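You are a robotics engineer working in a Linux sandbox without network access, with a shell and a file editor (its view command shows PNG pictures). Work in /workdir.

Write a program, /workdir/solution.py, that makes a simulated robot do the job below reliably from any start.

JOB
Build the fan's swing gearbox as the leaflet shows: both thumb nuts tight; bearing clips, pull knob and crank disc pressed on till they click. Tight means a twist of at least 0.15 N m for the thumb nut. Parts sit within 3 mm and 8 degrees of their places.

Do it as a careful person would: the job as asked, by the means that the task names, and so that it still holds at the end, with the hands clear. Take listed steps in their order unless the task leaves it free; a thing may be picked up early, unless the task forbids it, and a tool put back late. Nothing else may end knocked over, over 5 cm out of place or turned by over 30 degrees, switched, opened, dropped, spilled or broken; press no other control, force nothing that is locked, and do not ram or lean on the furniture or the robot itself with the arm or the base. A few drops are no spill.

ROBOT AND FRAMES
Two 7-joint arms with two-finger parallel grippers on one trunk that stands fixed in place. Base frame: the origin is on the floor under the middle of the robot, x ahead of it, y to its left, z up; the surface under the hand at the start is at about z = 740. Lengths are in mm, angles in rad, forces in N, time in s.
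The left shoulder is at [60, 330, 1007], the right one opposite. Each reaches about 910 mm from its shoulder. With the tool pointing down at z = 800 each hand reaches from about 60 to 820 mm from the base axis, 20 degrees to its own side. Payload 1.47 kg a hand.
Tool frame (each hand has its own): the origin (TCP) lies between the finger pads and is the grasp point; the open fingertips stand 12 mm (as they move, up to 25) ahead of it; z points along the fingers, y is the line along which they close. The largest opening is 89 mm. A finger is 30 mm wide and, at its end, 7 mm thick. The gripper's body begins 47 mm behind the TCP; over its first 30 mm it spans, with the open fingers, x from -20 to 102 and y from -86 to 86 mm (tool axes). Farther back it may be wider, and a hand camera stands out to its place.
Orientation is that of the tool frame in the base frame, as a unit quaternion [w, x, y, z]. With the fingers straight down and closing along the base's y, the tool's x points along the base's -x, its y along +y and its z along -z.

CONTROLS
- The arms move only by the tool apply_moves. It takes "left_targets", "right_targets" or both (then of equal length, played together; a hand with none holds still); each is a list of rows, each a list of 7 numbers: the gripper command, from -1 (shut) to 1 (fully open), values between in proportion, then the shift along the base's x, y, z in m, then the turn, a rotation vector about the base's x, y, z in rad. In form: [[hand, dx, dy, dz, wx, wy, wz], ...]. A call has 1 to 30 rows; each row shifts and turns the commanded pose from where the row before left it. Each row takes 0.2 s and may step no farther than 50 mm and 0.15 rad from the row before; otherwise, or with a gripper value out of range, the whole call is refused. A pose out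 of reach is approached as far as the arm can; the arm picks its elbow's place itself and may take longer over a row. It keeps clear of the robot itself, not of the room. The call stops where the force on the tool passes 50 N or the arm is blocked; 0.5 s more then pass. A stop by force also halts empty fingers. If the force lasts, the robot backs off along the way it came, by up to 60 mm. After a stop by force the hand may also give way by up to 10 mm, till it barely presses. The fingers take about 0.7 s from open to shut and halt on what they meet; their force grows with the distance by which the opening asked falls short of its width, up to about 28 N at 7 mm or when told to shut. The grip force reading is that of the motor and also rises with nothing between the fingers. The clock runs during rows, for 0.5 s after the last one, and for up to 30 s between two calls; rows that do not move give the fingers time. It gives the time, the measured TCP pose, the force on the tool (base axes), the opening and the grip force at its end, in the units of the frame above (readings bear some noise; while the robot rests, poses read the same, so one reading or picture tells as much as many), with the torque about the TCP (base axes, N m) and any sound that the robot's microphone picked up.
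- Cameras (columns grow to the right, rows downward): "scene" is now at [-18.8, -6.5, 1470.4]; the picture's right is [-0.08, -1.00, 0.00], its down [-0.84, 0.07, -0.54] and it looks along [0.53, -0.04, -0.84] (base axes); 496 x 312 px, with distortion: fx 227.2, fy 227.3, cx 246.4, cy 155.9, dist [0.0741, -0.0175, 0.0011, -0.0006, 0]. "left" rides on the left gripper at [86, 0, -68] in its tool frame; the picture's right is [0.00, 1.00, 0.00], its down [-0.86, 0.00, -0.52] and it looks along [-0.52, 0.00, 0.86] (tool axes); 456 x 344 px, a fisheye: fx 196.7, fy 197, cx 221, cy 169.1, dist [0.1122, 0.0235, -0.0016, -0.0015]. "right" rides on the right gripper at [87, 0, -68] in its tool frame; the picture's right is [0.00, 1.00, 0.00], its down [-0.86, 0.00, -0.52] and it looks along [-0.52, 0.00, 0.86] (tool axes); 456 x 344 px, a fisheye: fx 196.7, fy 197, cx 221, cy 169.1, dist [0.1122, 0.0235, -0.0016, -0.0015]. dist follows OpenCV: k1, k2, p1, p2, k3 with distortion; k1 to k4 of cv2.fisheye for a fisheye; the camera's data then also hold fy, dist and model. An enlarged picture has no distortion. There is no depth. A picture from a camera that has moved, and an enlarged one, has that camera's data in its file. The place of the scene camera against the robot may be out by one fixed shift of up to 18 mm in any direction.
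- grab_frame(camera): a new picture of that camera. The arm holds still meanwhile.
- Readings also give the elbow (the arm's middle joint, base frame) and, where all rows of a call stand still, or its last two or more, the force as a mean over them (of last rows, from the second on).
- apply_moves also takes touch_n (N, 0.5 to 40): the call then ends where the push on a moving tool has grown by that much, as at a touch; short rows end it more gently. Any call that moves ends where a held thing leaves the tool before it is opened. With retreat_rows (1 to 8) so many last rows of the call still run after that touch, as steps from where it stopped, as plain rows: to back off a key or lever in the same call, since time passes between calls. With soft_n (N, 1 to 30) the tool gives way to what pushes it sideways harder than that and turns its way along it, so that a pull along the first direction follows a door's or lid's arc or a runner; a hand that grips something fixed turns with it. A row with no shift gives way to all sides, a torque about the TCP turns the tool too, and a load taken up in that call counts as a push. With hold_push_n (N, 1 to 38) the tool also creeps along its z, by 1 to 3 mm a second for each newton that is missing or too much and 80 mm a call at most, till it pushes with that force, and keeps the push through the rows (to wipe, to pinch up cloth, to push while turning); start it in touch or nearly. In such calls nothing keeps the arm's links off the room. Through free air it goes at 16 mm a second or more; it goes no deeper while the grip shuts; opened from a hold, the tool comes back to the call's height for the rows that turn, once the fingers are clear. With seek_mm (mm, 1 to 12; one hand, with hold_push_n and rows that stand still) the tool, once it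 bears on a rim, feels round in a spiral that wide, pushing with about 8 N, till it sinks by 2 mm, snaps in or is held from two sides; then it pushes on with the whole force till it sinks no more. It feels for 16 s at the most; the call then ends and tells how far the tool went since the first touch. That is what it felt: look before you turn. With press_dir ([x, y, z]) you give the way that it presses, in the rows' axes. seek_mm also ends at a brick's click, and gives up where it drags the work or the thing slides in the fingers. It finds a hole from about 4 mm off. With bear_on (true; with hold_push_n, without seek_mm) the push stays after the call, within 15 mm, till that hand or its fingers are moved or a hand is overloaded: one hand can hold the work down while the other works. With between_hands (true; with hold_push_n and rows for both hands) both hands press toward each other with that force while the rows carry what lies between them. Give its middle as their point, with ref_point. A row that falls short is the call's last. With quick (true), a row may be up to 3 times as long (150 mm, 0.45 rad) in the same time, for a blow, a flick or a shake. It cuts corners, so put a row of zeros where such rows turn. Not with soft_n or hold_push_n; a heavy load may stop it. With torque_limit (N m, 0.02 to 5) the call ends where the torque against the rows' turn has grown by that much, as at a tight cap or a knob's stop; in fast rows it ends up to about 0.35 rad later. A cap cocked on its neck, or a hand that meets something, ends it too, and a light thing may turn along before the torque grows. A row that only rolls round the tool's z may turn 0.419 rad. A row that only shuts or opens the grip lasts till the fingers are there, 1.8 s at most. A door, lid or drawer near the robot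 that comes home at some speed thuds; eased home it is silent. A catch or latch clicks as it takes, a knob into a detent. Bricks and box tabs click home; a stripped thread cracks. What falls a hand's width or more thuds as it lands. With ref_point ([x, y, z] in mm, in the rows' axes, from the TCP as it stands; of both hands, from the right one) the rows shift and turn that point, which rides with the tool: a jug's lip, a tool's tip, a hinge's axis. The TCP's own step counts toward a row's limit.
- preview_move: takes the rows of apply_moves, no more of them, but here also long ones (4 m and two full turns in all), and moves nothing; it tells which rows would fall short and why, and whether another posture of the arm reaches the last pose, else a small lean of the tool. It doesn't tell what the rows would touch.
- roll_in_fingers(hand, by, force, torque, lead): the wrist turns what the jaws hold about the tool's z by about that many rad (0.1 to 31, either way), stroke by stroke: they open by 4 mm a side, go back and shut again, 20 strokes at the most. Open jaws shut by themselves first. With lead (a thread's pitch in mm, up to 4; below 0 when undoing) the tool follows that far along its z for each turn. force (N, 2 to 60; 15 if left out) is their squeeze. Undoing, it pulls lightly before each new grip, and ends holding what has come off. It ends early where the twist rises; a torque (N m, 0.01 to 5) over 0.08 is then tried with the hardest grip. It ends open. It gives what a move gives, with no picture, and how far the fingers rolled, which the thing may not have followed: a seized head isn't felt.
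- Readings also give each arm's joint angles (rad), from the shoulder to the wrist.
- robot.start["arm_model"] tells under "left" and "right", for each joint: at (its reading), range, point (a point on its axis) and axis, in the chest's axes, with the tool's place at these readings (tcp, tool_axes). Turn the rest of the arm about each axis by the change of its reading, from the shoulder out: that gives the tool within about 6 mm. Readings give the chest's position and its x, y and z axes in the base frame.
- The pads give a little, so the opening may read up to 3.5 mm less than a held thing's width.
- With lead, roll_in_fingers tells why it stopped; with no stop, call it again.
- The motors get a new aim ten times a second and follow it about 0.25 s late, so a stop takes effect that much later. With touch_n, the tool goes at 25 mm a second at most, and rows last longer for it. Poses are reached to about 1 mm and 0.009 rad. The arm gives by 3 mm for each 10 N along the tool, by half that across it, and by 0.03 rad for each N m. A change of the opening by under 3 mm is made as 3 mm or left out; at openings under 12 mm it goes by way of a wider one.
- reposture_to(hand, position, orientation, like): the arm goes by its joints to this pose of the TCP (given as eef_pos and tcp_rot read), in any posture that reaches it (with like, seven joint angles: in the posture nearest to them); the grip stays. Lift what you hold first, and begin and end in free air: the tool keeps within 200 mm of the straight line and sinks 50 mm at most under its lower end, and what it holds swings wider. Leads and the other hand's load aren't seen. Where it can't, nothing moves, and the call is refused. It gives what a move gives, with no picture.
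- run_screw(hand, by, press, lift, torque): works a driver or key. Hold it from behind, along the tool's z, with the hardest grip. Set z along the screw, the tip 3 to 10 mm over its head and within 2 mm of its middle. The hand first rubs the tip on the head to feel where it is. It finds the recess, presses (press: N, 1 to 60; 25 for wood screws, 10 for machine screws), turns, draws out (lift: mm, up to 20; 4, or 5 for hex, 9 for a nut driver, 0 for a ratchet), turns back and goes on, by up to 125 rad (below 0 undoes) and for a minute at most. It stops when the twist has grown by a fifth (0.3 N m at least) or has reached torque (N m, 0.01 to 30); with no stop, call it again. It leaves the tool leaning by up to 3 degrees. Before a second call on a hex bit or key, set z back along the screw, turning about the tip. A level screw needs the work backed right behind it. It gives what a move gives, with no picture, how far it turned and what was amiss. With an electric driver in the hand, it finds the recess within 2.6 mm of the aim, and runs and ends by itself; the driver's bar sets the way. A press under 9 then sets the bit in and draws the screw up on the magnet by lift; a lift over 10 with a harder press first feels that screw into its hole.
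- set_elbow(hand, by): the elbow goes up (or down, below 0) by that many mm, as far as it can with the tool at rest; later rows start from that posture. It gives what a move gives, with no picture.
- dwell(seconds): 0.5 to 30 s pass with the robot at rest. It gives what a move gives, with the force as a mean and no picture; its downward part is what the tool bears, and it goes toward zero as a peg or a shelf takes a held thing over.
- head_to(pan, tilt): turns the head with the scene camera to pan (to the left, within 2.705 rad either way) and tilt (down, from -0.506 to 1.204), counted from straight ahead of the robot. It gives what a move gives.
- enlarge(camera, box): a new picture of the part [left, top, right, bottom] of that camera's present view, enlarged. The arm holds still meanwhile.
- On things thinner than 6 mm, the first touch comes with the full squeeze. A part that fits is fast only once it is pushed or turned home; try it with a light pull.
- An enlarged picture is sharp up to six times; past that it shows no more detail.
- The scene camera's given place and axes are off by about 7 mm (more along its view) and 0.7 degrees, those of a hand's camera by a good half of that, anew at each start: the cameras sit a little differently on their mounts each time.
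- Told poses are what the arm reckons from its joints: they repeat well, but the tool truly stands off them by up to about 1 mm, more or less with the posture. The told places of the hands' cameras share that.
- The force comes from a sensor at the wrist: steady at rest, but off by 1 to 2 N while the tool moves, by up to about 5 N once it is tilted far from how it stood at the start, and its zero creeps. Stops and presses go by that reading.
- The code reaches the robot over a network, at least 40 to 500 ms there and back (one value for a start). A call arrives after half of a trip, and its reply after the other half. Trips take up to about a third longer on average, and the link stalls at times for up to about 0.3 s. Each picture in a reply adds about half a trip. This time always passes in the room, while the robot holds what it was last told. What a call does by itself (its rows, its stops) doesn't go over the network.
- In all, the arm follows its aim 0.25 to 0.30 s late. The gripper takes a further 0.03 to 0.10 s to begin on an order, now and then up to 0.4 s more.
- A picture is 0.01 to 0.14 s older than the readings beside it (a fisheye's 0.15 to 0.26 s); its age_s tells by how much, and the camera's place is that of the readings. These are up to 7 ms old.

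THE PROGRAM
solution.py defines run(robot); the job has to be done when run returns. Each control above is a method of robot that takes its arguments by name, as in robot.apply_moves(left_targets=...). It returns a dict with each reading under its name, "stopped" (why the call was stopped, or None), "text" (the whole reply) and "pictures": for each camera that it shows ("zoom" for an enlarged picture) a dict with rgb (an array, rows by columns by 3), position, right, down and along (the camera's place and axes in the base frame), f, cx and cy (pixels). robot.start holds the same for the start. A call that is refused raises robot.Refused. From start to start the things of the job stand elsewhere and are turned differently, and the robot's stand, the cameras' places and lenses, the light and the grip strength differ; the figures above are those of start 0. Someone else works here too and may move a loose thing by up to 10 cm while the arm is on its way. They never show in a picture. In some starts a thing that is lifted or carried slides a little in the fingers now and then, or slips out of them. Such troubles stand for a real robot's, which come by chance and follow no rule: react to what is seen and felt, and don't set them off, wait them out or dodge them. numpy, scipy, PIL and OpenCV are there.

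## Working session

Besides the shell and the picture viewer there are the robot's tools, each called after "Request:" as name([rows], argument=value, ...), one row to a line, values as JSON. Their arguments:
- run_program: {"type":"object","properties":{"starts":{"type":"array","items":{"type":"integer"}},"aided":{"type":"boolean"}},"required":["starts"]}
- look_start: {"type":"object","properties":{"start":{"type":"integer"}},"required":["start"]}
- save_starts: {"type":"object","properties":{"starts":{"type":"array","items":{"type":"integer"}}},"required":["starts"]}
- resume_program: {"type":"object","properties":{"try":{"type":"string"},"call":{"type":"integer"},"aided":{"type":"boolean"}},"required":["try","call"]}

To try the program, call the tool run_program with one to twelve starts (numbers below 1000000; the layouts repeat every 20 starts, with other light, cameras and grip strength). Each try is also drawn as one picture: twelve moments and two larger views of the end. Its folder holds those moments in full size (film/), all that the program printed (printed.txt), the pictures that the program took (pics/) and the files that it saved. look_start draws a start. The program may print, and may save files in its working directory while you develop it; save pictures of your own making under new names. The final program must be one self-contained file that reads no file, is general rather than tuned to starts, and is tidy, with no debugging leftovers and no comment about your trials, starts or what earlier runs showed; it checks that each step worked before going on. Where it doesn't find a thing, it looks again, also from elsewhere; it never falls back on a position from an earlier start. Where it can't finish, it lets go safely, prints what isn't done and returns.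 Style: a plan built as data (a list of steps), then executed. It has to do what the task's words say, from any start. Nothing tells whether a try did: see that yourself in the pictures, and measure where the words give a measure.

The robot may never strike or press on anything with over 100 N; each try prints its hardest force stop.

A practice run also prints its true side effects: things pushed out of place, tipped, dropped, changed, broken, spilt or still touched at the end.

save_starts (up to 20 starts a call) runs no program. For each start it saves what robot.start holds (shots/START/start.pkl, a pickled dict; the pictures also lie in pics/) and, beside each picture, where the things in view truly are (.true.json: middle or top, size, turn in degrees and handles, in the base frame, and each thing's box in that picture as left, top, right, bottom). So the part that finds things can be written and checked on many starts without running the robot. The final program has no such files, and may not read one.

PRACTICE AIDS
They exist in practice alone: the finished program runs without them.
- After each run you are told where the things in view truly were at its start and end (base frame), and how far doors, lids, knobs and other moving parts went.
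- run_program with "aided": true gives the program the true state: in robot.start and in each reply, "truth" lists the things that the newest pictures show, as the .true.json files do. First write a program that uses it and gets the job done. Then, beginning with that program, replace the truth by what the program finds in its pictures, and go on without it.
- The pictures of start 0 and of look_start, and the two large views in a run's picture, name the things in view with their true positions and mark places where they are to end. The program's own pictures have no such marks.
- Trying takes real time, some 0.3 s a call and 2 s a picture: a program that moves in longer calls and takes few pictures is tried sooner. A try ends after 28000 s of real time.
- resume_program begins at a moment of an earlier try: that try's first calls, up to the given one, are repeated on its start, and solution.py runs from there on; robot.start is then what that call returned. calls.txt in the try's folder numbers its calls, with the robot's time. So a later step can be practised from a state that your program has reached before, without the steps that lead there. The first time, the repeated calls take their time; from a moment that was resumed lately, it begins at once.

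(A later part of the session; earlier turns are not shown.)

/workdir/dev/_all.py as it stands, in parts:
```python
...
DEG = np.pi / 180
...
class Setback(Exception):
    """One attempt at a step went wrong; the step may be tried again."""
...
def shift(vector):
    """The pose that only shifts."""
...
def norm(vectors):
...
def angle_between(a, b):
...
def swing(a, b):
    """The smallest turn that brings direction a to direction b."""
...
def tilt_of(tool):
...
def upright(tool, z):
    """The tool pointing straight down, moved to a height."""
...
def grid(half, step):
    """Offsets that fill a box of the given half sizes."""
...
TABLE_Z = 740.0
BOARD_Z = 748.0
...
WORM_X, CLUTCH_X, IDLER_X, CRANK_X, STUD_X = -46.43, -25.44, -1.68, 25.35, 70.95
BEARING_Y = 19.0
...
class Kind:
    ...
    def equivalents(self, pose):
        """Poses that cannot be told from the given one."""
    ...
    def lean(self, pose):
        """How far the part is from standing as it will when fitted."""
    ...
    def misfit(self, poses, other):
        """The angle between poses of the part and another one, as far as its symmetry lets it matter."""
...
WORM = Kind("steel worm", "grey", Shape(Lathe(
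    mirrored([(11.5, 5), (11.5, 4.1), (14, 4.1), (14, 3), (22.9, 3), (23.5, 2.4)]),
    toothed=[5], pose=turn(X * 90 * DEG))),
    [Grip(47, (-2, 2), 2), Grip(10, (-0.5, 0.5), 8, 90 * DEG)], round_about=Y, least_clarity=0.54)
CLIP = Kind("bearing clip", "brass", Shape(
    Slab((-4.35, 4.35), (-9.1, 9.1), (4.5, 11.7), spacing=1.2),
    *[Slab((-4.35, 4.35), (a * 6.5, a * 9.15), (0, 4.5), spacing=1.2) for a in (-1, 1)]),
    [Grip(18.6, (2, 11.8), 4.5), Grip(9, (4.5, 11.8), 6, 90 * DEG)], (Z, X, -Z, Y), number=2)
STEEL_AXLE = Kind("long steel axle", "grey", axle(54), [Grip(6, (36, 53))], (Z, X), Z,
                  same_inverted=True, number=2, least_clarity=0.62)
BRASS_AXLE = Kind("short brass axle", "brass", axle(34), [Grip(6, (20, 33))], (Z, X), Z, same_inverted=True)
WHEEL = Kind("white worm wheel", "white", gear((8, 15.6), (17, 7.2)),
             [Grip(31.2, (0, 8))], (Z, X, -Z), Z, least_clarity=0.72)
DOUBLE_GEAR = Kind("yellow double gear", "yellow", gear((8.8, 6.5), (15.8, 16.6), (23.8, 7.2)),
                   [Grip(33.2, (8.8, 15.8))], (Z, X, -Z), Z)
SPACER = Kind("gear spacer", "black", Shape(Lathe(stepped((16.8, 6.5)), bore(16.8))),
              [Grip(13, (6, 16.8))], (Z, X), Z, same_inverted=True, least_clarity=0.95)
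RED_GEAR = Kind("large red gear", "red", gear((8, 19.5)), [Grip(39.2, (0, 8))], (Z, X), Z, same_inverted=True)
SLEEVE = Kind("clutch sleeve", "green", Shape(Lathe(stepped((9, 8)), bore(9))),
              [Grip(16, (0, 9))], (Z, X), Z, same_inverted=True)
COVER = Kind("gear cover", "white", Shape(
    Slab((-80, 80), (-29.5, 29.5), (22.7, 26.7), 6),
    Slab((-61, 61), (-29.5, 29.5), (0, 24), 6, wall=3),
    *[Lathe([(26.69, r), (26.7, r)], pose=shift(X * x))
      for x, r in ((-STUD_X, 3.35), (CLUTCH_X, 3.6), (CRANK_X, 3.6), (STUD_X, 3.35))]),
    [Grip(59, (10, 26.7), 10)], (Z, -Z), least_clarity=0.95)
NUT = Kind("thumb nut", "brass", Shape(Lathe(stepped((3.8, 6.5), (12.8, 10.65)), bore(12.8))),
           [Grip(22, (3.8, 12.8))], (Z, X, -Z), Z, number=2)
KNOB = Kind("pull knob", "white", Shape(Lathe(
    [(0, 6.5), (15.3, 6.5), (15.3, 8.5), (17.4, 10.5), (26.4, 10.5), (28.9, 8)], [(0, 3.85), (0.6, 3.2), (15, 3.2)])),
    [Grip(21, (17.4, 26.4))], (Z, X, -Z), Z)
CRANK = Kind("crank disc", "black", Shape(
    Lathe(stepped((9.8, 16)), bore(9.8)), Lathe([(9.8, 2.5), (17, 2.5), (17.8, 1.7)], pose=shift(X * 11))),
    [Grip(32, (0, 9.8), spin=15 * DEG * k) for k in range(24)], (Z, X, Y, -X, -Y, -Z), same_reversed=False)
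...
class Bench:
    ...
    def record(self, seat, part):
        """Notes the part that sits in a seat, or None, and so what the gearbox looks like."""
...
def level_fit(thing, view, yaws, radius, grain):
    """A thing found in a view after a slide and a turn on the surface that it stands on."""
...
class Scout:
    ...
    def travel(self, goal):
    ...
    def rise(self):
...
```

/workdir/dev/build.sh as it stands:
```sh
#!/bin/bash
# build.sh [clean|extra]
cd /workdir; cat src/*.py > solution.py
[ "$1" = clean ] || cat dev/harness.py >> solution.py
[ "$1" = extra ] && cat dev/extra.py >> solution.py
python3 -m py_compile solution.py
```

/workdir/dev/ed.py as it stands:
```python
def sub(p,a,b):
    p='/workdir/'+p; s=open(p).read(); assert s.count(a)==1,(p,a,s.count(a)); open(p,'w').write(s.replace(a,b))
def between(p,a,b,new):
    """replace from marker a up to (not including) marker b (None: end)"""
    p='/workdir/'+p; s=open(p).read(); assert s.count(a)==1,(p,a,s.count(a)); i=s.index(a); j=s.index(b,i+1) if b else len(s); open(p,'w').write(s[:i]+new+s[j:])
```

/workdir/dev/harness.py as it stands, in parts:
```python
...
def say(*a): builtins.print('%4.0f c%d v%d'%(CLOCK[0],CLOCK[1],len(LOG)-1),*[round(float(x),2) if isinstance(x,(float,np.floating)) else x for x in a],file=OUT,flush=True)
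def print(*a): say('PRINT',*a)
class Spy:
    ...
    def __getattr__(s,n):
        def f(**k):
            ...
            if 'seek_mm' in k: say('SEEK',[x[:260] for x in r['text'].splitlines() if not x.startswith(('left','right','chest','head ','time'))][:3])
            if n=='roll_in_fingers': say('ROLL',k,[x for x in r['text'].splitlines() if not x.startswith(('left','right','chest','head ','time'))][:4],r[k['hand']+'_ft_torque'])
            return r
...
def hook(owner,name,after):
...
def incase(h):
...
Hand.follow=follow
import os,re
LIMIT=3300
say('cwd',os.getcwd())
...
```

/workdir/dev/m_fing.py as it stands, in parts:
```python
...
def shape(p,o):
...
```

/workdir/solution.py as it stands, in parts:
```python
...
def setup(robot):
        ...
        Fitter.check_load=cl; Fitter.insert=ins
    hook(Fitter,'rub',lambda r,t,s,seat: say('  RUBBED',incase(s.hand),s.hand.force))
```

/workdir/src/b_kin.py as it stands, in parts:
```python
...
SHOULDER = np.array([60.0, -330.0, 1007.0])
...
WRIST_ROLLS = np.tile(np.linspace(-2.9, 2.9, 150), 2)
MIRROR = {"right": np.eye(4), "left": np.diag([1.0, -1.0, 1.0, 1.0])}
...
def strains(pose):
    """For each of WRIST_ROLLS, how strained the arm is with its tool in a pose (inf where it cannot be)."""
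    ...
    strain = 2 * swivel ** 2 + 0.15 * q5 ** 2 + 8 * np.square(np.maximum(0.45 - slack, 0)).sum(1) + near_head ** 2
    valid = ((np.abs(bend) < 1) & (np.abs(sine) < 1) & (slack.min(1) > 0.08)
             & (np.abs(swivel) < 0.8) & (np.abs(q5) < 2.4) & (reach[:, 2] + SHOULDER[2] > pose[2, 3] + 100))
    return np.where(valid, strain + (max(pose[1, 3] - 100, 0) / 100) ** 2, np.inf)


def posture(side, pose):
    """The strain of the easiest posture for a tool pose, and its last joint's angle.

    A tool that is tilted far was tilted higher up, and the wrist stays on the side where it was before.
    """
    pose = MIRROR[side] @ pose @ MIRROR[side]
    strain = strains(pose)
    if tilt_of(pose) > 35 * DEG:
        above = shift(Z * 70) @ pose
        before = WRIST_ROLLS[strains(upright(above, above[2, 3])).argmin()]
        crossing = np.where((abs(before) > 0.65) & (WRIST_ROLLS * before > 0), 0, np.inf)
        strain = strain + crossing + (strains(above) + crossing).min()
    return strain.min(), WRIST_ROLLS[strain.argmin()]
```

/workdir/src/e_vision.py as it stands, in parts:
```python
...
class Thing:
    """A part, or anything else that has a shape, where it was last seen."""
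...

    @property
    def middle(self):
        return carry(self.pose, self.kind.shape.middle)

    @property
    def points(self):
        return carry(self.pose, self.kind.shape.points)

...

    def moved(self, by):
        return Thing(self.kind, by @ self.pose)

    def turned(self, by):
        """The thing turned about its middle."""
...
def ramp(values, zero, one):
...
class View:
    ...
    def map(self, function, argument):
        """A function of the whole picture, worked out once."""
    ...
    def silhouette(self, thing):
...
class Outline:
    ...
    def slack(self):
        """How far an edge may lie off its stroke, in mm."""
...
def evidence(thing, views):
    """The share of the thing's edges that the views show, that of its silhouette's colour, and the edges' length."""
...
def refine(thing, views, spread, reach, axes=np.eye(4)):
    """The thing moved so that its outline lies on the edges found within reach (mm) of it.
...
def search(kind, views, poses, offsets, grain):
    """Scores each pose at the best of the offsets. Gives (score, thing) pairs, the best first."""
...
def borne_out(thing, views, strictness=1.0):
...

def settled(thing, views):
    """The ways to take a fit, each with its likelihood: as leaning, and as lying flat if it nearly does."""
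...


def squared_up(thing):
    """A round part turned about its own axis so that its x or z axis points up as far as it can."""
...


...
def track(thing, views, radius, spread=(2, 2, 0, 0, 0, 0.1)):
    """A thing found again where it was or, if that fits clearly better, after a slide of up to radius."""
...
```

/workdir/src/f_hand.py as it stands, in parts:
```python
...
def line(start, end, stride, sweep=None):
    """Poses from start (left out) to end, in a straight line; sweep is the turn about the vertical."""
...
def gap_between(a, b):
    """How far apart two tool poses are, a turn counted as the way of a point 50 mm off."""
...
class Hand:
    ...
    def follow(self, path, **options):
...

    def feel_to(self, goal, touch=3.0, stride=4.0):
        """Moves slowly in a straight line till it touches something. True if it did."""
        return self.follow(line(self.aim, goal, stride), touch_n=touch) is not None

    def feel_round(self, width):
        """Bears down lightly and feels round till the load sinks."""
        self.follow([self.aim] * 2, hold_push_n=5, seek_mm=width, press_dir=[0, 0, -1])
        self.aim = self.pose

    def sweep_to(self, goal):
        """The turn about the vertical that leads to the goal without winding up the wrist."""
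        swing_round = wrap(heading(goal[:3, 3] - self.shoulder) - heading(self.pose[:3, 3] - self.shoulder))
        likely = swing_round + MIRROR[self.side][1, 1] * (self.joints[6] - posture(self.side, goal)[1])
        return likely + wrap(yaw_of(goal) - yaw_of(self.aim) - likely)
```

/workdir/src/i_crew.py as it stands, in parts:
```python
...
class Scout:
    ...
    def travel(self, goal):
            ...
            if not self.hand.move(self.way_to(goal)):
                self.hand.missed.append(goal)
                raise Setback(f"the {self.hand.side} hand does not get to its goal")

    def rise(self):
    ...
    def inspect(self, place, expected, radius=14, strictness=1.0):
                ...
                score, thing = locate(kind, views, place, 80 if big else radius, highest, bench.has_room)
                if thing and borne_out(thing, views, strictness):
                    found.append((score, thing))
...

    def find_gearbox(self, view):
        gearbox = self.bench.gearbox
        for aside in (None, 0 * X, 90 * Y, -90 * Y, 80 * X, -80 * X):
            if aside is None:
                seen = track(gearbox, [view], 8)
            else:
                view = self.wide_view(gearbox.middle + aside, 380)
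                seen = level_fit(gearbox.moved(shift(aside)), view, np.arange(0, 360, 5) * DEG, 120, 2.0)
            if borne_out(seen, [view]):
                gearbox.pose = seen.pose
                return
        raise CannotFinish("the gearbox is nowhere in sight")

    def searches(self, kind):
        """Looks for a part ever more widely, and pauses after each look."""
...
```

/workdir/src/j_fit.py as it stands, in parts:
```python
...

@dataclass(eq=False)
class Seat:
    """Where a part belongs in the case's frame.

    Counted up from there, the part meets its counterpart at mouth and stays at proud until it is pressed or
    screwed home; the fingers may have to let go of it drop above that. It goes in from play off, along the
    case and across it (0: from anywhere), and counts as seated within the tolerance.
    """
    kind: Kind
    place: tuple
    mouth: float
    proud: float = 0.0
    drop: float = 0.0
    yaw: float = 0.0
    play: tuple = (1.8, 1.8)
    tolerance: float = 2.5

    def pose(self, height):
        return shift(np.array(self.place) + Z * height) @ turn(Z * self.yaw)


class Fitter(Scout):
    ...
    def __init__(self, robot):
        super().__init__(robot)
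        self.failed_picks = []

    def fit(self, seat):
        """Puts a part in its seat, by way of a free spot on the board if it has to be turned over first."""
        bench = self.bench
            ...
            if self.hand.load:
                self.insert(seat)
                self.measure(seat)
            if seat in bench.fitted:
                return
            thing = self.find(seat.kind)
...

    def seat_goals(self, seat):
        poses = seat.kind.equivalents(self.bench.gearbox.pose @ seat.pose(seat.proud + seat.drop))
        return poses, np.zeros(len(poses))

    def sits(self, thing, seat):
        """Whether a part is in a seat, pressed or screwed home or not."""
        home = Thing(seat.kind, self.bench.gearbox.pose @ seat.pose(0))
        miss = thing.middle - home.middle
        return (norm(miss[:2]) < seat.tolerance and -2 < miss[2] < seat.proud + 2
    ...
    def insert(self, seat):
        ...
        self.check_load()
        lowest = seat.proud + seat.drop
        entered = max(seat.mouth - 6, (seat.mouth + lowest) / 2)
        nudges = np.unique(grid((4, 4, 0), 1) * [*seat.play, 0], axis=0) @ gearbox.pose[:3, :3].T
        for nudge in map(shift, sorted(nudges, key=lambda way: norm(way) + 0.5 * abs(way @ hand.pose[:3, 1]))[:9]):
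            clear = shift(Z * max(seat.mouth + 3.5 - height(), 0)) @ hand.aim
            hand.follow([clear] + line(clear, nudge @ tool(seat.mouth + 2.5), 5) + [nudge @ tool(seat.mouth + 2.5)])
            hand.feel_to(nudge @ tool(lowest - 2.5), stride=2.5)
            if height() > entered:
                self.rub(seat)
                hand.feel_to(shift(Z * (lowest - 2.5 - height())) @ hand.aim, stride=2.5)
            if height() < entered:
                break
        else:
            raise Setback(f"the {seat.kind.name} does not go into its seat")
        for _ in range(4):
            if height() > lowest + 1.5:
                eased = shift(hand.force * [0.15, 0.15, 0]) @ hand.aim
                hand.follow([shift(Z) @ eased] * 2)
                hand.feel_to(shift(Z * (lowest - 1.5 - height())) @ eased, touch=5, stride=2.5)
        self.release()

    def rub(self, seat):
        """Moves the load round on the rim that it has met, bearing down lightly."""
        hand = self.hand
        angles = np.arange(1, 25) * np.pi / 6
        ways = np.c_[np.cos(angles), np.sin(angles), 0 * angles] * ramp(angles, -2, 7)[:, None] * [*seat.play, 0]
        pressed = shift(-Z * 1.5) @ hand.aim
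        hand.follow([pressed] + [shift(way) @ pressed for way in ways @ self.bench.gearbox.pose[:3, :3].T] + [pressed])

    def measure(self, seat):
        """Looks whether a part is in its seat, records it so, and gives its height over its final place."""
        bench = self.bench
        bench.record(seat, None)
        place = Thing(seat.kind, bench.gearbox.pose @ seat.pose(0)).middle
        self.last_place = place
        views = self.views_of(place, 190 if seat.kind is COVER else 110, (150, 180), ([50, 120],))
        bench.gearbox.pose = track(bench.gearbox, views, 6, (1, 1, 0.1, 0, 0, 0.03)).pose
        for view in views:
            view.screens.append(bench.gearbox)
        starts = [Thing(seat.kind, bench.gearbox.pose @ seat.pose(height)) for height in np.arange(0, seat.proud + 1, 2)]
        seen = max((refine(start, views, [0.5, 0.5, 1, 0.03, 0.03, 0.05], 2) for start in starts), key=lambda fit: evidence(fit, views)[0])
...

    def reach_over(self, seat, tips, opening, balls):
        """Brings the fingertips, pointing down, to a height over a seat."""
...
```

```bash
cd /workdir && cp -r src bak/src_026 && cat > /tmp/e1.py <<'EOF'
exec(open('/workdir/dev/ed.py').read())
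between('src/e_vision.py','def settled(thing, views):','def squared_up(thing):','''def grounded(thing, views, give):
    """The thing fitted again, its foot on the board or the table if it is that low; give is how far it may tip."""
    ray = thing.middle - views[0].eye
    low = thing.afloat < 4.5
    start = thing.moved(shift(-ray / ray[2] * thing.afloat * low))
    return refine(start, views, [2, 2, 0.02 if low else 2, give, give, 0.1], 1 + 2 * thing.kind.grain)


def settled(thing, views):
    """The ways to take a fit, each with its likelihood: as leaning, and as lying flat if it nearly does."""
    up = max((thing.pose[:3, :3] @ same[:3, :3] @ up for same in thing.kind.symmetries for up in thing.kind.ups),
             key=lambda axis: axis[2])
    if angle_between(up, Z) * thing.kind.shape.reach > 2:
        yield 0.85 - 0.08 * (thing.kind.lean(thing.pose) > 100 * DEG), squared_up(grounded(thing, views, 0.1))
    if angle_between(up, Z) < 13 * DEG:
        flat = grounded(thing.turned(swing(up, Z)), views, 0)
        if not 0.5 < abs(flat.afloat) < 4:
            yield 1 - 0.05 * (flat.kind.lean(flat.pose) > 0.1) - 0.08 * (flat.afloat > 1), flat


''')
sub('src/e_vision.py','''    def moved(self, by):
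        return Thing''','''    @property
    def afloat(self):
        """The height of its lowest point over the board or the table, whichever is nearer."""
        return min((self.lowest - z for z in (TABLE_Z, BOARD_Z)), key=abs)

    def moved(self, by):
        return Thing''')
sub('src/e_vision.py','''def grounded(''','''def explained(thing, views, others):
    """Whether a fit mostly covers what known things of its colour already account for."""
    twins = [other for other in others if other.kind.colour == thing.kind.colour]
    return all(np.count_nonzero(body * sum(map(view.silhouette, twins))) > 0.5 * body.sum()
               for view in views for body in [view.silhouette(thing)])


def grounded(''')
sub('src/i_crew.py','if thing and borne_out(thing, views, strictness):','if thing and borne_out(thing, views, strictness) and not explained(thing, views, bench.loose):')
sub('src/b_kin.py','''    valid = ((np.abs(bend) < 1) & (np.abs(sine) < 1) & (slack.min(1) > 0.08)
             & (np.abs(swivel) < 0.8) & (np.abs(q5) < 2.4) & (reach[:, 2] + SHOULDER[2] > pose[2, 3] + 100))''',
'''    untwisted = np.abs(q5) < min(0.6 + 2.6 * angle_between(pose[:3, 2], -Z), 2.4)
    valid = ((np.abs(bend) < 1) & (np.abs(sine) < 1) & (slack.min(1) > 0.08)
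             & (np.abs(swivel) < 0.8) & untwisted & (reach[:, 2] + SHOULDER[2] > pose[2, 3] + 100))''')
between('src/b_kin.py','def posture(side, pose):',None,'''def posture(side, pose):
    """The strain of the easiest posture for a tool pose, and its last joint's angle.

    The tool gets there from higher up, where it is tilted; the wrist stays on the side where it was before that.
    """
    pose = MIRROR[side] @ pose @ MIRROR[side]
    above = shift(Z * max(850 - pose[2, 3], 0)) @ pose
    level = strains(upright(above, above[2, 3]))
    before = WRIST_ROLLS[level.argmin()]
    steep = tilt_of(pose) > 35 * DEG
    same_side = (WRIST_ROLLS * before > 0) & (abs(before) > 0.65) if steep else np.abs(WRIST_ROLLS - before) < 1.5
    high, low = np.where(same_side, [strains(above), strains(pose)], np.inf)
    return max(level.min(), high.min(), low.min()) * (1 + steep), WRIST_ROLLS[low.argmin()]


''')
EOF
python3 /tmp/e1.py && python3 dev/t_one.py '026s134:55:steel axle' '026s134:57:steel axle' '025s112:146:steel axle' '024s114:57:steel axle' '024s103:121:brass axle' | grep WIN; python3 dev/t_tilt.py '02[456]_*' | cut -c1-150; cat dev/t_loc.py
```

```text
026s134:55:steel axle -> 6.4 [612.0, 215.0, 775.0] 0 254 WIN [-0.3 -0.7  0. ] 0.0 [  0.68   0.56 131.54]
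026s134:57:steel axle -> 6.2 [612.0, 259.0, 775.0] 0 168 WIN [-0.5 -1.   0. ] 0.0 [  0.67   0.53 131.75]
025s112:146:steel axle -> 7.0 [612.0, 265.0, 775.0] 0 211 WIN [-0.1 -0.3  0. ] 0.0 [  0.76   0.49 134.43]
024s114:57:steel axle -> 4.5 [612.0, 215.0, 775.0] 0 320 WIN [ 0.8 -0.   0. ] 0.0 [  0.61   0.36 131.4 ]
024s103:121:brass axle -> 6.5 [662.0, 172.0, 765.0] 6 190 WIN [0.3 1.7 0. ] 0.0 [  0.66   0.76 101.81]
024100 r [ 398. -108.] 143 60 [0.   1.23] [0.41 2.55] [0.84 2.74] elbow 0 repost 0
024100 l [504. 337.] 127 57 [ 0.   -0.95] [ 0.69 -2.47] [ 1.24 -2.71] elbow 0 repost 0
024103 l [419. 227.] -74 60 [0.   2.12] [0.17 2.63] [0.32 2.71] elbow 0 repost 0
024106 l [375. 232.] 101 52 [ 0.   -1.07] [ 0.48 -2.47] [ 0.87 -2.71] elbow 0 repost 0
024106 l [385. -31.] -155 60 [0.   1.27] [0.57 2.51] [1.2  2.67] elbow 0 repost 0
024111 l [501.  63.] -84 60 [0.   2.24] [0.53 2.63] [0.83 2.67] elbow 0 repost 0
024111 r [280. 117.] 16 60 [ 0.03 -2.32] [ 0.41 -2.47] [ 0.61 -2.51] elbow 0 repost 0
024114 l [302. 220.] -137 37 [0.32 1.19] [1.1  2.28] [1.08 2.63] elbow 0 repost 0
024114 l [386. 197.] -73 57 [0.   2.24] [0.21 2.67] [0.46 2.74] elbow 0 repost 0
024114 l [505. 172.] 74 49 [ 0.  -1.5] [ 0.23 -2.36] [ 0.26 -2.51] elbow 0 repost 0
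025100 r [ 397. -109.] 144 60 [0.   1.23] [0.42 2.55] [0.99 2.74] elbow 0 repost 0
025100 l [503. 337.] 127 60 [ 0.   -0.95] [ 0.72 -2.55] [ 1.41 -2.74] elbow 0 repost 0
025101 l [342. 216.] 124 60 [ 0.04 -0.6 ] [ inf -2.9] [ inf -2.9] elbow 8 repost 1
025101 l [342. 216.] 124 60 [ 0.04 -0.6 ] [ inf -2.9] [ inf -2.9] elbow 0 repost 0
025101 l [402.  31.] -136 60 [0.  1.5] [0.35 2.55] [1.2  2.71] elbow 0 repost 0
025101 l [297.  15.] -175 60 [0.   1.03] [0.59 2.59] [2.47 2.82] elbow 0 repost 0
025104 l [343. 145.] -174 60 [0.   0.68] [1.93 2.63] [3.21 2.9 ] elbow 0 repost 0
025104 l [601. 341.] 59 60 [ 0.   -2.12] [ 0.19 -2.43] [ 0.3  -2.47] elbow 0 repost 0
025104 l [324. 234.] -0 56 [ 0.25 -2.63] [ 0.85 -2.74] [ 0.93 -2.74] elbow 0 repost 0
025104 r [481. 164.] 168 60 [0.44 1.15] [2.97 2.24] [3.84 2.32] elbow 0 repost 0
025108 l [451. 358.] -100 60 [0.   1.34] [0.35 2.55] [0.57 2.67] elbow 0 repost 0
025112 r [414. -24.] 76 60 [0.   2.51] [2.54 2.9 ] [4.19 2.9 ] elbow 0 repost 0
025113 r [585. 123.] 154 60 [0.07 1.15] [6.9  2.12] [15.25  2.2 ] elbow 0 repost 0
025117 l [561. 208.] -142 60 [0.   0.91] [0.71 2.47] [0.89 2.67] elbow 0 repost 0
025117 r [394. 209.] 162 60 [1.35 1.5 ] [21.26  2.28] [37.11  2.36] elbow 8 repost 1
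025117 r [393. 209.] 161 60 [1.31 1.5 ] [22.9   2.28] [38.28  2.36] elbow 8 repost 1
025117 r [393. 209.] 161 60 [1.32 1.5 ] [22.84  2.28] [38.14  2.36] elbow 0 repost 0
025117 r [393. 209.] 161 60 [1.32 1.5 ] [22.78  2.28] [38.04  2.36] elbow 0 repost 0
025119 l [497. -49.] -139 60 [0.   1.42] [0.9  2.39] [1.51 2.51] elbow 0 repost 0
025119 l [480. -63.] -134 60 [0.   1.54] [1.55 2.43] [4.01 2.51] elbow 0 repost 0
026121 l [294.  15.] -175 60 [0.   1.03] [0.61 2.59] [2.84 2.82] elbow 0 repost 0
026123 l [419. 227.] -74 60 [0.   2.12] [0.17 2.63] [0.32 2.71] elbow 0 repost 0
026123 l [570.  25.] -88 37 [0.   2.16] [0.12 2.39] [0.08 2.43] elbow 0 repost 0
026125 l [460. 340.] 0 60 [0.46 2.74] [1.83 2.82] [1.96 2.82] elbow 0 repost 0
026131 l [501.  62.] -84 60 [0.   2.24] [0.53 2.63] [0.85 2.67] elbow 0 repost 0
026131 l [280. 117.] 16 60 [ 0.03 -2.08] [ 0.25 -2.67] [ 0.43 -2.67] elbow 0 repost 0
"""regression of locate on logged inspect pairs: t_loc.py part/of runs-glob [kind substring]"""
import sys; sys.path.insert(0,'/workdir/dev')
from lib import *
import os
k,n=map(int,sys.argv[1].split('/'))
runs=sorted(os.path.basename(p) for p in glob.glob('/workdir/runs/'+sys.argv[2]))[k::n]
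for run in runs:
    L=nlog(run); i=0; B=bench_of_run(run,L)
    while i<len(L)-1:
        e=L[i]
        if not(e['tag']=='inspect'==L[i+1]['tag'] and np.allclose(e['P'],L[i+1]['P'])): i+=1; continue
        views=[NV(L[i]),NV(L[i+1])]; i+=2; big=e['size']>200
        T=[(norm((t['centre']-e['P'])[:2]),t) for v in views for t in v.truth if t['name'] in BY and big==('cover' in t['name'])]
        if not T or e['load']: continue
        d,t=min(T,key=lambda x:x[0])
        if d>(80 if big else 32) or (len(sys.argv)>3 and sys.argv[3] not in t['name']): continue
        kind=BY[t['name']]; t0=time.time()
        m,f=locate(kind,views,e['P'],80 if big else max(20,d+3),max(754,t['foot_top_z'][0]+3),B.has_room)
        if f is None: print(run,i-1,kind.name,'NONE'); continue
        er=f.middle-t['centre']; lean=kind.lean(f.pose)/DEG
        bad=norm(er)>1.8 or (abs(lean-t['tilt'])>5 and abs(180-lean-t['tilt'])>5*kind.same_inverted and kind is not WORM)
        print(run[2:3]+run[-4:],i-1,kind.name,'d %.0f'%d,er.round(1),'lean %.0f/%d'%(lean,t['tilt']),np.array(evidence(f,views)),'%.1f %.0fs'%(m,time.time()-t0),'BAD' if bad else '',flush=True)
```

```bash
cd /workdir && (timeout 570 python3 dev/t_loc.py 0/1 '026*' > /tmp/loc26.txt 2>&1 &) ; python3 - <<'EOF'
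import re,glob,collections
seat={'worm':13.6-5,'clip':14.25,'axle':2,'wheel':9.67,'double':9.67,'spacer':9.67,'red':26.5,'sleeve':26.67,'cover':14}
D=collections.defaultdict(list)
for f in sorted(glob.glob('runs/02[456]_*/out.txt')):
    step=''; last=[]
    for r in open(f):
        if 'STEP' in r: step=r; last=[]
        if ' goal ' in r: last=[]
        m=re.search(r'feel (TOUCH|free) part .* low (\S+)',r)
        if m: last.append((m[1][0],float(m[2])))
        if ('MEASURE' in r or 'track measure' in r) and last:
            k=[k for k in seat if k in step][-1 if 'wheel' in step else 0]
            D[k].append('/'.join('%s%.1f'%(a,b-seat[k]) for a,b in last[1:][-4:])); last=[]
for k in D: print(k,' '.join(D[k]))
EOF
```

```text
worm T5.1 f3.1 f3.4 f3.3 f3.7 f3.1 T7.5/T7.7/T7.8/T6.7 f3.0 T6.0 f4.0 T3.8 f2.9 T4.7 f3.5 T8.6/T3.9 T9.1/T7.4/T8.7/T4.8 T9.4/T3.8 T8.0/f3.3
clip T0.7 T2.2 T3.6/T0.7 T1.4 T3.8/f-0.8 T1.8 T0.4 T2.4 T1.6 T2.4 T1.1 T1.7 T1.8 T1.8 T1.9 T4.9/T1.8 T1.7 T2.4 T1.4 T1.7 T4.6/T1.3 T1.9 T1.6 T4.9/T1.8 T1.2 T5.1/T4.6/T5.1/T1.9 T1.3 T5.6/T2.4 T4.6/T1.6 T4.8/T1.2 T5.8/T2.2 T2.6/T2.6/T2.6/T2.4 T4.8/T4.2/T4.4/T1.4 T1.9 T4.9/T1.1 T1.9 T1.7
axle T1.7/T1.4/T1.0 T3.3/f-0.7 T3.3/T0.7 T-0.1 T6.3/T6.3/T-0.2 T0.9 f-0.2 T6.1/T7.1/T-0.1 T0.0 T0.7 T0.1 T-0.4 T5.6/T6.3/T-0.4 T3.1/T-0.1 T6.6/T6.8/T6.7/T0.4 T3.8/T3.7/T3.7/T3.6 T6.4/T8.3/T3.3/f0.2 f-0.4 T3.6/T3.8/T3.6/T3.5 T7.0/T6.7/T6.1/T-0.2 T0.0 T3.6/T3.4/T3.5/T3.7 T5.2/T-0.5 T6.3/T6.1/T5.9/T0.1 T0.5 T-0.1 T0.5 T6.7/T0.0 T7.0/T-0.4 T7.6/T0.3 T8.1/T3.4/f0.2 T8.0/T8.0/T6.7/f-0.2 T6.2/T0.2 T8.2/T0.0 T8.2/T-0.2 T8.2/T-0.2 T0.3 T0.3 T7.7/T2.5/T2.9/T-0.3 T6.0/T-0.1 T8.1/T7.2/T6.5/T0.2 T3.9/T3.7/T3.7/T3.7 T3.9/T3.8/T3.7/T3.6 T6.2/T0.0 T0.1
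wheel f1.4 f1.7 T8.4/T8.1/T8.2/T8.1 T6.3/f1.5 T46.0/T46.2/T46.1/f0.3 T44.5/T45.4/T45.3/f0.7 T46.2/T46.3/T46.3/f1.0
double T0.6 T0.4 T0.6 T15.3/T15.5/T15.2/T15.0 T26.2/T8.6/T7.8/T0.5 T26.8/T26.8/T7.6/T0.7 T3.3/T0.8
spacer T0.6 T0.4 f0.0 T0.6 T46.3/T46.3/T46.2/T0.4 T0.4 T0.4
red T0.2 T0.9 T1.4 T29.8/T1.0 T1.4/T1.3 T0.5 T6.9/T2.1/T2.0/T2.1
sleeve T0.5 T0.7 T0.8 T0.6 T29.3/T29.3/T29.2/T0.6 T29.1/T-0.1 T28.8/T29.1/T28.9/T0.0
cover T0.4 T-0.1 T-0.3
```

```bash
cd /workdir && grep -l "low 24.7\|low 25.0" runs/02[456]*/out.txt | head; for f in runs/02[456]*/out.txt; do awk -v f=$f '/STEP put on the (worm wheel|double gear|red gear)/{p=1} /STEP put on the (spacer|clutch)/{p=0} p&&/feel (TOUCH|free) part|MEASURE|PRINT/{print substr(f,6,12), substr($0,1,5), substr($0,16,150)}' $f; done | grep -v "low [56][0-9]\.[0-9] miss" | cut -c1-170 | head -70
```

```text
runs/026_start121/out.txt
024_start103 1056  PRINT Trying to put on the worm wheel: the white worm wheel does not go into its seat.
024_start103 1070  PRINT Trying to put on the worm wheel: the white worm wheel slipped from the fingers.
024_start103 1092  PRINT Trying to put on the worm wheel: the white worm wheel is not where it was.
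024_start103 1092  PRINT Stopped: 3 attempts to put on the worm wheel failed. Not done: put on the worm wheel; put on the double gear; put on the spacer; put on the red 
024_start106  928  PRINT Trying to put on the worm wheel: the white worm wheel is not where it was.
024_start106  948  PRINT Trying to put on the worm wheel: the white worm wheel is not where it was.
024_start106  969  PRINT Trying to put on the worm wheel: the white worm wheel is not where it was.
024_start106  969  PRINT Stopped: 3 attempts to put on the worm wheel failed. Not done: put on the worm wheel; put on the double gear; put on the spacer; put on the red 
024_start110 1064  PRINT Trying to put on the worm wheel: the white worm wheel is not where it was.
024_start110 1089  PRINT Trying to put on the worm wheel: the white worm wheel is not where it was.
024_start110 1115  PRINT Trying to put on the worm wheel: the white worm wheel is not where it was.
024_start110 1115  PRINT Stopped: 3 attempts to put on the worm wheel failed. Not done: put on the worm wheel; put on the double gear; put on the spacer; put on the red 
024_start111  877  PRINT Trying to put on the worm wheel: the white worm wheel is not where it was.
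024_start111  907  PRINT Trying to put on the worm wheel: the left hand does not get to its goal.
024_start111  923  PRINT Trying to put on the worm wheel: the white worm wheel is not where it was.
024_start111  923  PRINT Stopped: 3 attempts to put on the worm wheel failed. Not done: put on the worm wheel; put on the double gear; put on the spacer; put on the red 
024_start114 1109  PRINT Trying to put on the worm wheel: the white worm wheel is not where it was.
024_start114 1139  PRINT Trying to put on the worm wheel: the white worm wheel is not where it was.
024_start114 1164  PRINT Trying to put on the worm wheel: the white worm wheel is not where it was.
024_start114 1164  PRINT Stopped: 3 attempts to put on the worm wheel failed. Not done: put on the worm wheel; put on the double gear; put on the spacer; put on the red 
025_start100  904    feel free part [-25.5   0.2  19.6] low 11.1 miss [ 0.1 -0.1 -0.1] F [0.2 0.6 0.1]
025_start100  912   MEASURE white worm wheel True miss [ 0.6  0.1 -0. ] ang 2.9 ev [  0.54   0.16 443.62] err [ 0.8 -1.5  0.2]
025_start100  939    feel free part [-1.1 -0.3 51.9] low 40.0 miss [-0.4 -0.7 -1. ] F [-0.2 -0.1  0. ]
025_start100  945    feel TOUCH part [-1.2 -0.4 22.2] low 10.3 miss [-0.5 -0.6  3.1] F [ 0.1 -0.1  0.4]
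025_start100  959   MEASURE yellow double gear True miss [ 0.1 -0.4  0.7] ang 2.0 ev [  0.61   0.73 502.77] err [-1.  -1.1  0.4]
025_start100 1420    feel TOUCH part [25.6  0.7 30.8] low 26.7 miss [ 0.8 -0.3  2.8] F [ 0.  -0.2  0. ]
025_start100 1428   MEASURE large red gear True miss [-0.3  0.9  0.7] ang 2.0 ev [  0.62   0.76 402.5 ] err [0.6 0.4 0.2]
025_start101 1167    feel free part [-25.7   0.4  19.9] low 11.4 miss [0.4 0.2 0.3] F [-0.1 -1.2  1. ]
025_start101 1175   MEASURE white worm wheel True miss [ 0.5 -0.2  0. ] ang 2.8 ev [  0.59   0.23 454.83] err [-0.4 -0.7  0.1]
025_start101 1217    feel free part [-2.1 -0.  52.9] low 41.0 miss [-0.   0.4 -0. ] F [ 0.1 -0.9  0.8]
025_start101 1223    feel TOUCH part [-2.   0.1 22. ] low 10.1 miss [0.1 0.3 3. ] F [ 0.3 -1.1  1.4]
025_start101 1230   MEASURE yellow double gear True miss [-0.2 -0.7  0.7] ang 2.7 ev [  0.63   0.7  465.57] err [-1.   0.1  0.1]
025_start101 1318    feel TOUCH part [25.5 -0.  31.5] low 27.4 miss [-0.  -0.3  3.5] F [ 0.6 -0.7  2. ]
025_start101 1326   MEASURE large red gear True miss [-0.1  0.3  0.5] ang 1.7 ev [  0.68   0.74 415.72] err [-0.1 -0.2 -0.4]
025_start104 1124  PRINT Trying to put on the worm wheel: the white worm wheel is not where it was.
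025_start104 1172    feel free part [-161.8  -36.6   29.6] low 14.0 miss [-0.7 -0.1 -0.1] F [-2.1 -0.4 -0.2]
025_start104 1175    feel TOUCH part [-161.4  -35.5   15.6] low -0.0 miss [ 0.4 -0.4  2.9] F [-2.2  0.3  0.5]
025_start104 1249    feel TOUCH part [-25.6  -0.2  26.7] low 18.1 miss [-0.2  0.3  7.1] F [0.5 0.1 0.9]
025_start104 1251    feel TOUCH part [-25.5  -0.2  26.7] low 18.1 miss [-0.1 -0.1  7. ] F [0.  0.3 1. ]
025_start104 1253    feel TOUCH part [-25.5  -0.2  26.4] low 17.8 miss [ 0. -0.  7.] F [0.4 0.  0.5]
025_start104 1256    feel TOUCH part [-25.3  -0.2  26.5] low 17.9 miss [-0.1 -0.2  7.1] F [-0.2  0.3  0.6]
025_start104 1258    feel TOUCH part [-25.3  -0.1  26.4] low 17.8 miss [ 0.1 -0.   7. ] F [0.1 0.1 0.5]
025_start104 1268   MEASURE white worm wheel True miss [-0.1  0.1  0.2] ang 2.9 ev [  0.61   0.41 453.85] err [-0.9  0.4  0.4]
025_start104 1304    feel free part [-1.9  0.1 53.1] low 41.2 miss [0.  0.2 0.2] F [-1.7  0.1 -0.2]
025_start104 1310    feel TOUCH part [-1.6  0.6 22.2] low 10.3 miss [ 0.6 -0.2  3.1] F [-1.9  0.1 -0.2]
025_start104 1322   MEASURE yellow double gear True miss [ 0.2 -0.5  0.2] ang 2.9 ev [  0.57   0.67 480.22] err [-0.3 -0.  -0.3]
025_start104 1429    feel TOUCH part [25.2  0.3 31.9] low 27.9 miss [0.3 0.1 3.9] F [0.  0.2 0.6]
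025_start104 1438   MEASURE large red gear True miss [-0.2  0.4  1.4] ang 0.8 ev [  0.66   0.84 409.37] err [-0.8 -0.3  1.1]
026_start121 1322    feel TOUCH part [-24.8   0.4  24.6] low 16.0 miss [ 0.4 -0.5  5. ] F [ 0.7 -2.5  0.2]
026_start121 1324    feel free part [-24.7   0.6  19.7] low 11.2 miss [ 0.2  0.3 -0.2] F [ 0.3 -0.4  0. ]
026_start121 1336   MEASURE white worm wheel True miss [ 0.3 -0.  -0.3] ang 2.0 ev [  0.61   0.17 454.69] err [ 0.3 -0.8  0.1]
026_start121 1384    feel free part [-1.6  0.3 53.4] low 41.5 miss [0.3 0.  0.6] F [ 0.2  0.  -0.2]
026_start121 1388    feel TOUCH part [-0.8  1.  48.1] low 36.1 miss [ 1.1 -0.7 29. ] F [ 0.3 -0.1  0.6]
026_start121 1406    feel TOUCH part [ 1.6  0.5 47.5] low 35.6 miss [-0.1 -0.3 28.4] F [ 0.3 -0.1  0.2]
026_start121 1410    feel TOUCH part [-3.4 -0.6 39.9] low 28.0 miss [-0.6 -0.3 20.8] F [ 0.2 -0.9 -0.5]
026_start121 1413    feel TOUCH part [-2.7 -0.5 36.9] low 25.0 miss [ 0.1 -0.5 18.1] F [ 0.6 -0.5  0.5]
026_start121 1416    feel TOUCH part [-2.7 -0.5 37.1] low 25.2 miss [ 0.   0.1 17.7] F [ 0.1 -0.2  0.6]
026_start121 1418    feel TOUCH part [-3.4 -0.5 36.8] low 24.9 miss [-0.1  0.6 17.3] F [ 0.  -0.3  0.5]
026_start121 1421    feel TOUCH part [-3.  -0.8 36.6] low 24.7 miss [-0.2 -0.4 17.5] F [ 0.3 -0.1 -0.4]
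026_start121 1430   MEASURE yellow double gear True miss [ 0.2 -0.7  0.9] ang 2.5 ev [  0.65   0.74 500.81] err [-0.9 -0.2  0.5]
026_start121 1542    feel TOUCH part [25.2  3.5 31.5] low 27.5 miss [ 0.  -0.1  3.5] F [ 0.  -0.1  0.4]
026_start121 1554   MEASURE large red gear True miss [-0.4  1.3  0.1] ang 2.8 ev [  0.68   0.69 404.31] err [-0.6  0.6 -0.4]
026_start123 1284    feel free part [-26.1  -2.4  18.6] low 10.0 miss [-0.5  0.5 -1.1] F [-0.4 -0.4 -0.9]
026_start123 1295   MEASURE white worm wheel True miss [ 0.7 -0.2  0.1] ang 2.9 ev [  0.59   0.18 431.59] err [ 0.3 -0.3  0.5]
026_start123 1325    feel free part [-2.  -0.1 52.9] low 41.0 miss [-0.1  0.3  0. ] F [ 0.4 -0.6 -1.4]
026_start123 1328    feel TOUCH part [-1.5  0.6 47.9] low 36.0 miss [ 0.5 -0.2 28.8] F [ 0.  -0.3 -0.5]
026_start123 1335    feel TOUCH part [-2.2 -0.1 47.8] low 35.9 miss [-0.7  0.7 30.1] F [ 0.  -0.5  0.2]
026_start123 1338    feel TOUCH part [-3.4  0.3 48.1] low 36.2 miss [ 0.3 -0.1 29. ] F [ 0.1 -0.1 -0.7]
026_start123 1345    feel TOUCH part [-3.3 -0.1 48. ] low 36.1 miss [-0.4 -0.2 30.3] F [ 0.2 -0.3  0.1]
026_start123 1348    feel TOUCH part [ 0.1  0.4 47.9] low 36.0 miss [ 0.4  0.  28.8] F [ 0.3 -0.4 -0.5]
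```

```bash
cd /workdir && grep -c "did not click" runs/02[456]*/out.txt | grep -v ":0"; cat > /tmp/e2.py <<'EOF'
exec(open('/workdir/dev/ed.py').read())
between('src/f_hand.py','    def feel_to(self','    def sweep_to(','''    def feel_to(self, goal, touch=3.0, stride=4.0):
        """Moves slowly in a straight line till it touches something. True if it did."""
        touched = self.follow(line(self.aim, goal, stride), touch_n=touch) is not None
        if not touched and gap_between(self.pose, goal) > 5:
            self.fall_short(goal)
        return touched

    def fall_short(self, goal):
        self.aim = self.pose
        self.missed.append(goal)
        raise Setback(f"the {self.side} hand does not get to its goal")

''')
sub('src/i_crew.py','''                self.hand.missed.append(goal)
                raise Setback(f"the {self.hand.side} hand does not get to its goal")
''','''                self.hand.fall_short(goal)
''')
between('src/i_crew.py','    def find_gearbox(','    def searches(','''    def find_gearbox(self, view):
        """Finds the gearbox again in a view or, failing that, in further views of its surroundings."""
        gearbox = self.bench.gearbox
        seen = track(gearbox, [view], 8)
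        for aside in (0 * X, 90 * Y, -90 * Y, 80 * X, -80 * X):
            if not borne_out(seen, [view]):
                view = self.wide_view(gearbox.middle + aside, 380)
                seen = level_fit(gearbox.moved(shift(aside)), view, np.arange(-60, 61, 4) * DEG, 120, 2.0)
        if borne_out(seen, [view]):
            gearbox.pose = seen.pose

''')
between('src/j_fit.py','@dataclass(eq=False)\nclass Seat','    def pose(self','''@dataclass(eq=False)
class Seat:
    """Where a part belongs in the case's frame.

    Counted up from there, the part meets its counterpart at mouth, is surely in it below catch, and stays at proud
    until it is pressed or screwed home; the fingers may have to let go of it drop above that. It goes in from play
    off, along the case and across it (0: from anywhere); on a firm counterpart it may be rubbed round rub times as
    far. It counts as seated within the tolerance.
    """
    kind: Kind
    place: tuple
    mouth: float
    catch: float
    proud: float = 0.0
    drop: float = 0.0
    yaw: float = 0.0
    play: tuple = (1.6, 1.6)
    rub: float = 0.0
    tolerance: float = 2.5

''')
sub('src/j_fit.py','''        self.failed_picks = []

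    def fit''','''        self.failed_picks = []
        self.unchecked = None

    def fit''')
sub('src/j_fit.py','''                self.insert(seat)
                self.measure(seat)
''','''                self.insert(seat)
            if self.unchecked is seat:
                self.measure(seat)
''')
sub('src/j_fit.py','''        home = Thing(seat.kind, self.bench.gearbox.pose @ seat.pose(0))
        miss''','''        home = self.seated(seat)
        miss''')
sub('src/j_fit.py','''    def seat_goals(self, seat):
        poses = seat.kind.equivalents(self.bench.gearbox.pose @ seat.pose(seat.proud + seat.drop))
''','''    def seated(self, seat, height=0.0):
        """A seat's part as it would be at a height over its place."""
        return Thing(seat.kind, self.bench.gearbox.pose @ seat.pose(height))

    def seat_goals(self, seat):
        poses = seat.kind.equivalents(self.seated(seat, seat.proud + seat.drop).pose)
''')
between('src/j_fit.py','        lowest = seat.proud + seat.drop\n','    def reach_over(','''        lowest = seat.proud + seat.drop
        nudges = np.unique(grid((4, 4, 0), 1) * [*seat.play, 0], axis=0) @ gearbox.pose[:3, :3].T
        for nudge in map(shift, sorted(nudges, key=lambda way: norm(way) + 0.3 * abs(way @ hand.pose[:3, 1]))[:13]):
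            clear = shift(Z * max(seat.mouth + 3.5 - height(), 0)) @ hand.aim
            hand.follow([clear] + line(clear, nudge @ tool(seat.mouth + 2.5), 5) + [nudge @ tool(seat.mouth + 2.5)])
            hand.feel_to(nudge @ tool(lowest - 2.5), stride=2.5)
            if seat.rub and height() > max(seat.mouth - 3, seat.catch):
                self.rub(seat)
                hand.feel_to(shift(Z * (lowest - 2.5 - height())) @ hand.aim, stride=2.5)
            for _ in range(4):
                if lowest + 1.5 < height() < seat.mouth - 3:
                    eased = shift(hand.force * [0.15, 0.15, 0]) @ hand.aim
                    hand.follow([shift(Z) @ eased] * 2)
                    hand.feel_to(shift(Z * (lowest - 1.5 - height())) @ eased, touch=5, stride=2.5)
            if height() < seat.catch:
                self.bench.record(seat, self.seated(seat, seat.proud))
                self.unchecked = seat
                return self.release()
        raise Setback(f"the {seat.kind.name} does not go into its seat")

    def rub(self, seat):
        """Moves the load round on the rim that it has met, bearing down lightly."""
        hand = self.hand
        angles = np.linspace(0.3, 4 * np.pi, 44)
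        ways = np.c_[np.cos(angles), np.sin(angles), 0 * angles] * ramp(angles, -2, 7)[:, None] * [*seat.play, 0]
        ways = seat.rub * ways @ self.bench.gearbox.pose[:3, :3].T
        pressed = shift(-Z * 1.5) @ hand.aim
        hand.follow([pressed] + [shift(way) @ pressed for way in ways] + [pressed])

    def measure(self, seat):
        """Looks whether a part is in its seat, records it so, and gives its height over its final place."""
        bench = self.bench
        self.unchecked = seat
        self.last_place = self.seated(seat).middle
        views = self.views_of(self.last_place, 190 if seat.kind is COVER else 110, (150, 180), ([50, 120],))
        guesses = []
        for part in (None, self.seated(seat)):
            bench.record(seat, part)
            guesses.append(track(bench.gearbox, views, 6, (1, 1, 0.1, 0, 0, 0.03)))
        gearbox = max(guesses, key=lambda guess: evidence(guess, views)[0])
        if not borne_out(gearbox, views, 0.75):
            self.unchecked = None if self.doubted is seat else seat
            self.doubted = seat
            raise Setback("the gearbox is not where it was")
        bench.gearbox.pose = gearbox.pose
        bench.record(seat, None)
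        self.unchecked = None
        for view in views:
            view.screens.append(bench.gearbox)
        fits = [refine(self.seated(seat, height), views, [0.5, 0.5, 1, 0.03, 0.03, 0.05], 2)
                for height in np.arange(0, seat.proud + 1, 2)]
        seen = max(fits, key=lambda fit: evidence(fit, views)[0])
        self.debug_measure = (seen, views)
        edges, colour, _ = evidence(seen, views)
        if not self.sits(seen, seat) or edges < 0.3 or (colour < 0.3 and seat.kind.colour not in ("grey", "white", "black")):
            raise Setback(f"the {seat.kind.name} is not in its seat")
        bench.record(seat, seen)
        return bench.fitted[seat].pose[2, 3] - seat.place[2]

''')
EOF
echo; cat /tmp/loc26.txt | grep -c .; grep BAD /tmp/loc26.txt
```

```text
7
```

```bash
cd /workdir && python3 - <<'EOF'
s=open('/tmp/e2.py').read()
s=s.replace('''            self.unchecked = None if self.doubted is seat else seat
            self.doubted = seat
''','')
s+='''
sub('src/j_fit.py','and seat.kind.misfit(thing.pose, home.pose) < 7 * DEG)','and seat.kind.misfit(thing.pose, home.pose) < max(6 * DEG, 2 / seat.kind.shape.reach))')
sub('src/j_fit.py',"""        self.measure(seat)
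        if not self.clicked():
            raise""","""        if not self.clicked():
            self.measure(seat)
            raise""")
sub('src/j_fit.py',"""        self.sounds.clear()
""","""        self.bench.record(seat, self.seated(seat))
        self.sounds.clear()
""")
sub('src/j_fit.py',"""        if hand.load and gap_between(before, gearbox.pose) < 3:
            self.set_down()
""","""        if gap_between(before, gearbox.pose) < 3:
            self.bench.record(self.unchecked, None)
            self.unchecked = None
            if hand.load:
                self.set_down()

    def stand_clear(self):
        \\"\\"\\"Puts down whatever is still held, and parks the working hand.\\"\\"\\"
        for _ in range(3):
            try:
                if self.hand.load:
                    self.rise()
                    self.set_down()
                return self.travel(self.hand.parking)
            except (Setback, self.robot.Refused) as setback:
                print(f"Trying to stand clear: {setback}.")
""")
sub('src/z_run.py','    fitter.travel(fitter.hand.parking)','    fitter.stand_clear()')
between('src/y_plan.py','WORM_SEAT = ','@dataclass',"""WORM_SEAT = Seat(WORM, (WORM_X, 0, 13.6), mouth=8.2, catch=6.9, drop=5.5, rub=1.2)
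CLIP_SEATS = [Seat(CLIP, (WORM_X, y, 14.25), mouth=4.5, catch=2.9, proud=1, yaw=90 * DEG,
                   play=(0.5, 0), rub=4, tolerance=1.4) for y in (BEARING_Y, -BEARING_Y)]
AXLE_SEATS = [Seat(kind, (x, 0, 2), mouth=7.7, catch=2.2, rub=1.2)
              for kind, x in ((BRASS_AXLE, IDLER_X), (STEEL_AXLE, CLUTCH_X), (STEEL_AXLE, CRANK_X))]
WHEEL_SEAT = Seat(WHEEL, (CLUTCH_X, 0, 9.67), mouth=46.3, catch=40, drop=4)
DOUBLE_GEAR_SEAT = Seat(DOUBLE_GEAR, (IDLER_X, 0, 9.67), mouth=26.3, catch=20)
SPACER_SEAT = Seat(SPACER, (CRANK_X, 0, 9.67), mouth=46.3, catch=40)
RED_GEAR_SEAT = Seat(RED_GEAR, (CRANK_X, 0, 26.5), mouth=29.5, catch=23)
SLEEVE_SEAT = Seat(SLEEVE, (CLUTCH_X, 0, 26.67), mouth=29.3, catch=23)
COVER_SEAT = Seat(COVER, (0, 0, 14), mouth=19.3, catch=13, rub=1.2)
NUT_SEATS = [Seat(NUT, (x, 0, 40.7), mouth=12.3, catch=9.4, proud=6.5, rub=1.2) for x in (-STUD_X, STUD_X)]
KNOB_SEAT = Seat(KNOB, (CLUTCH_X, 0, 41), mouth=15, catch=9, proud=1, rub=1.2)
CRANK_SEAT = Seat(CRANK, (CRANK_X, 0, 41), mouth=15, catch=9, proud=1, rub=1.2)


""")
'''
open('/tmp/e2.py','w').write(s)
EOF
python3 /tmp/e2.py && cat > dev/extra.py <<'EOF'
def variant(robot): return int(re.findall(r'start(\d+)',os.getcwd())[-1])
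def setup(robot):
    n=variant(robot); say('VARIANT',n)
    PLAN[:]=PLAN[6:8]+PLAN[13:]
EOF
python3 - <<'EOF'
s=open('/workdir/dev/harness.py').read()
s=s.replace("import os,re\n","hook(Fitter,'rub',lambda r,t,s,seat: say('  RUBBED',incase(s.hand),s.hand.force))\nimport os,re\n")
s=s.replace("[:4],r[k['hand']+'_ft_torque'])","[:4],r[k['hand']+'_ft_torque'],r[k['hand']+'_eef_pos'])")
open('/workdir/dev/harness.py','w').write(s)
EOF
dev/build.sh extra; grep -n "stand_clear" -A12 src/j_fit.py | head -20; cat /tmp/loc26.txt | grep -c .; grep BAD /tmp/loc26.txt
```

```text
293:    def stand_clear(self):
294-        """Puts down whatever is still held, and parks the working hand."""
295-        for _ in range(3):
296-            try:
297-                if self.hand.load:
298-                    self.rise()
299-                    self.set_down()
300-                return self.travel(self.hand.parking)
301-            except (Setback, self.robot.Refused) as setback:
302-                print(f"Trying to stand clear: {setback}.")
303-
304-
10
```

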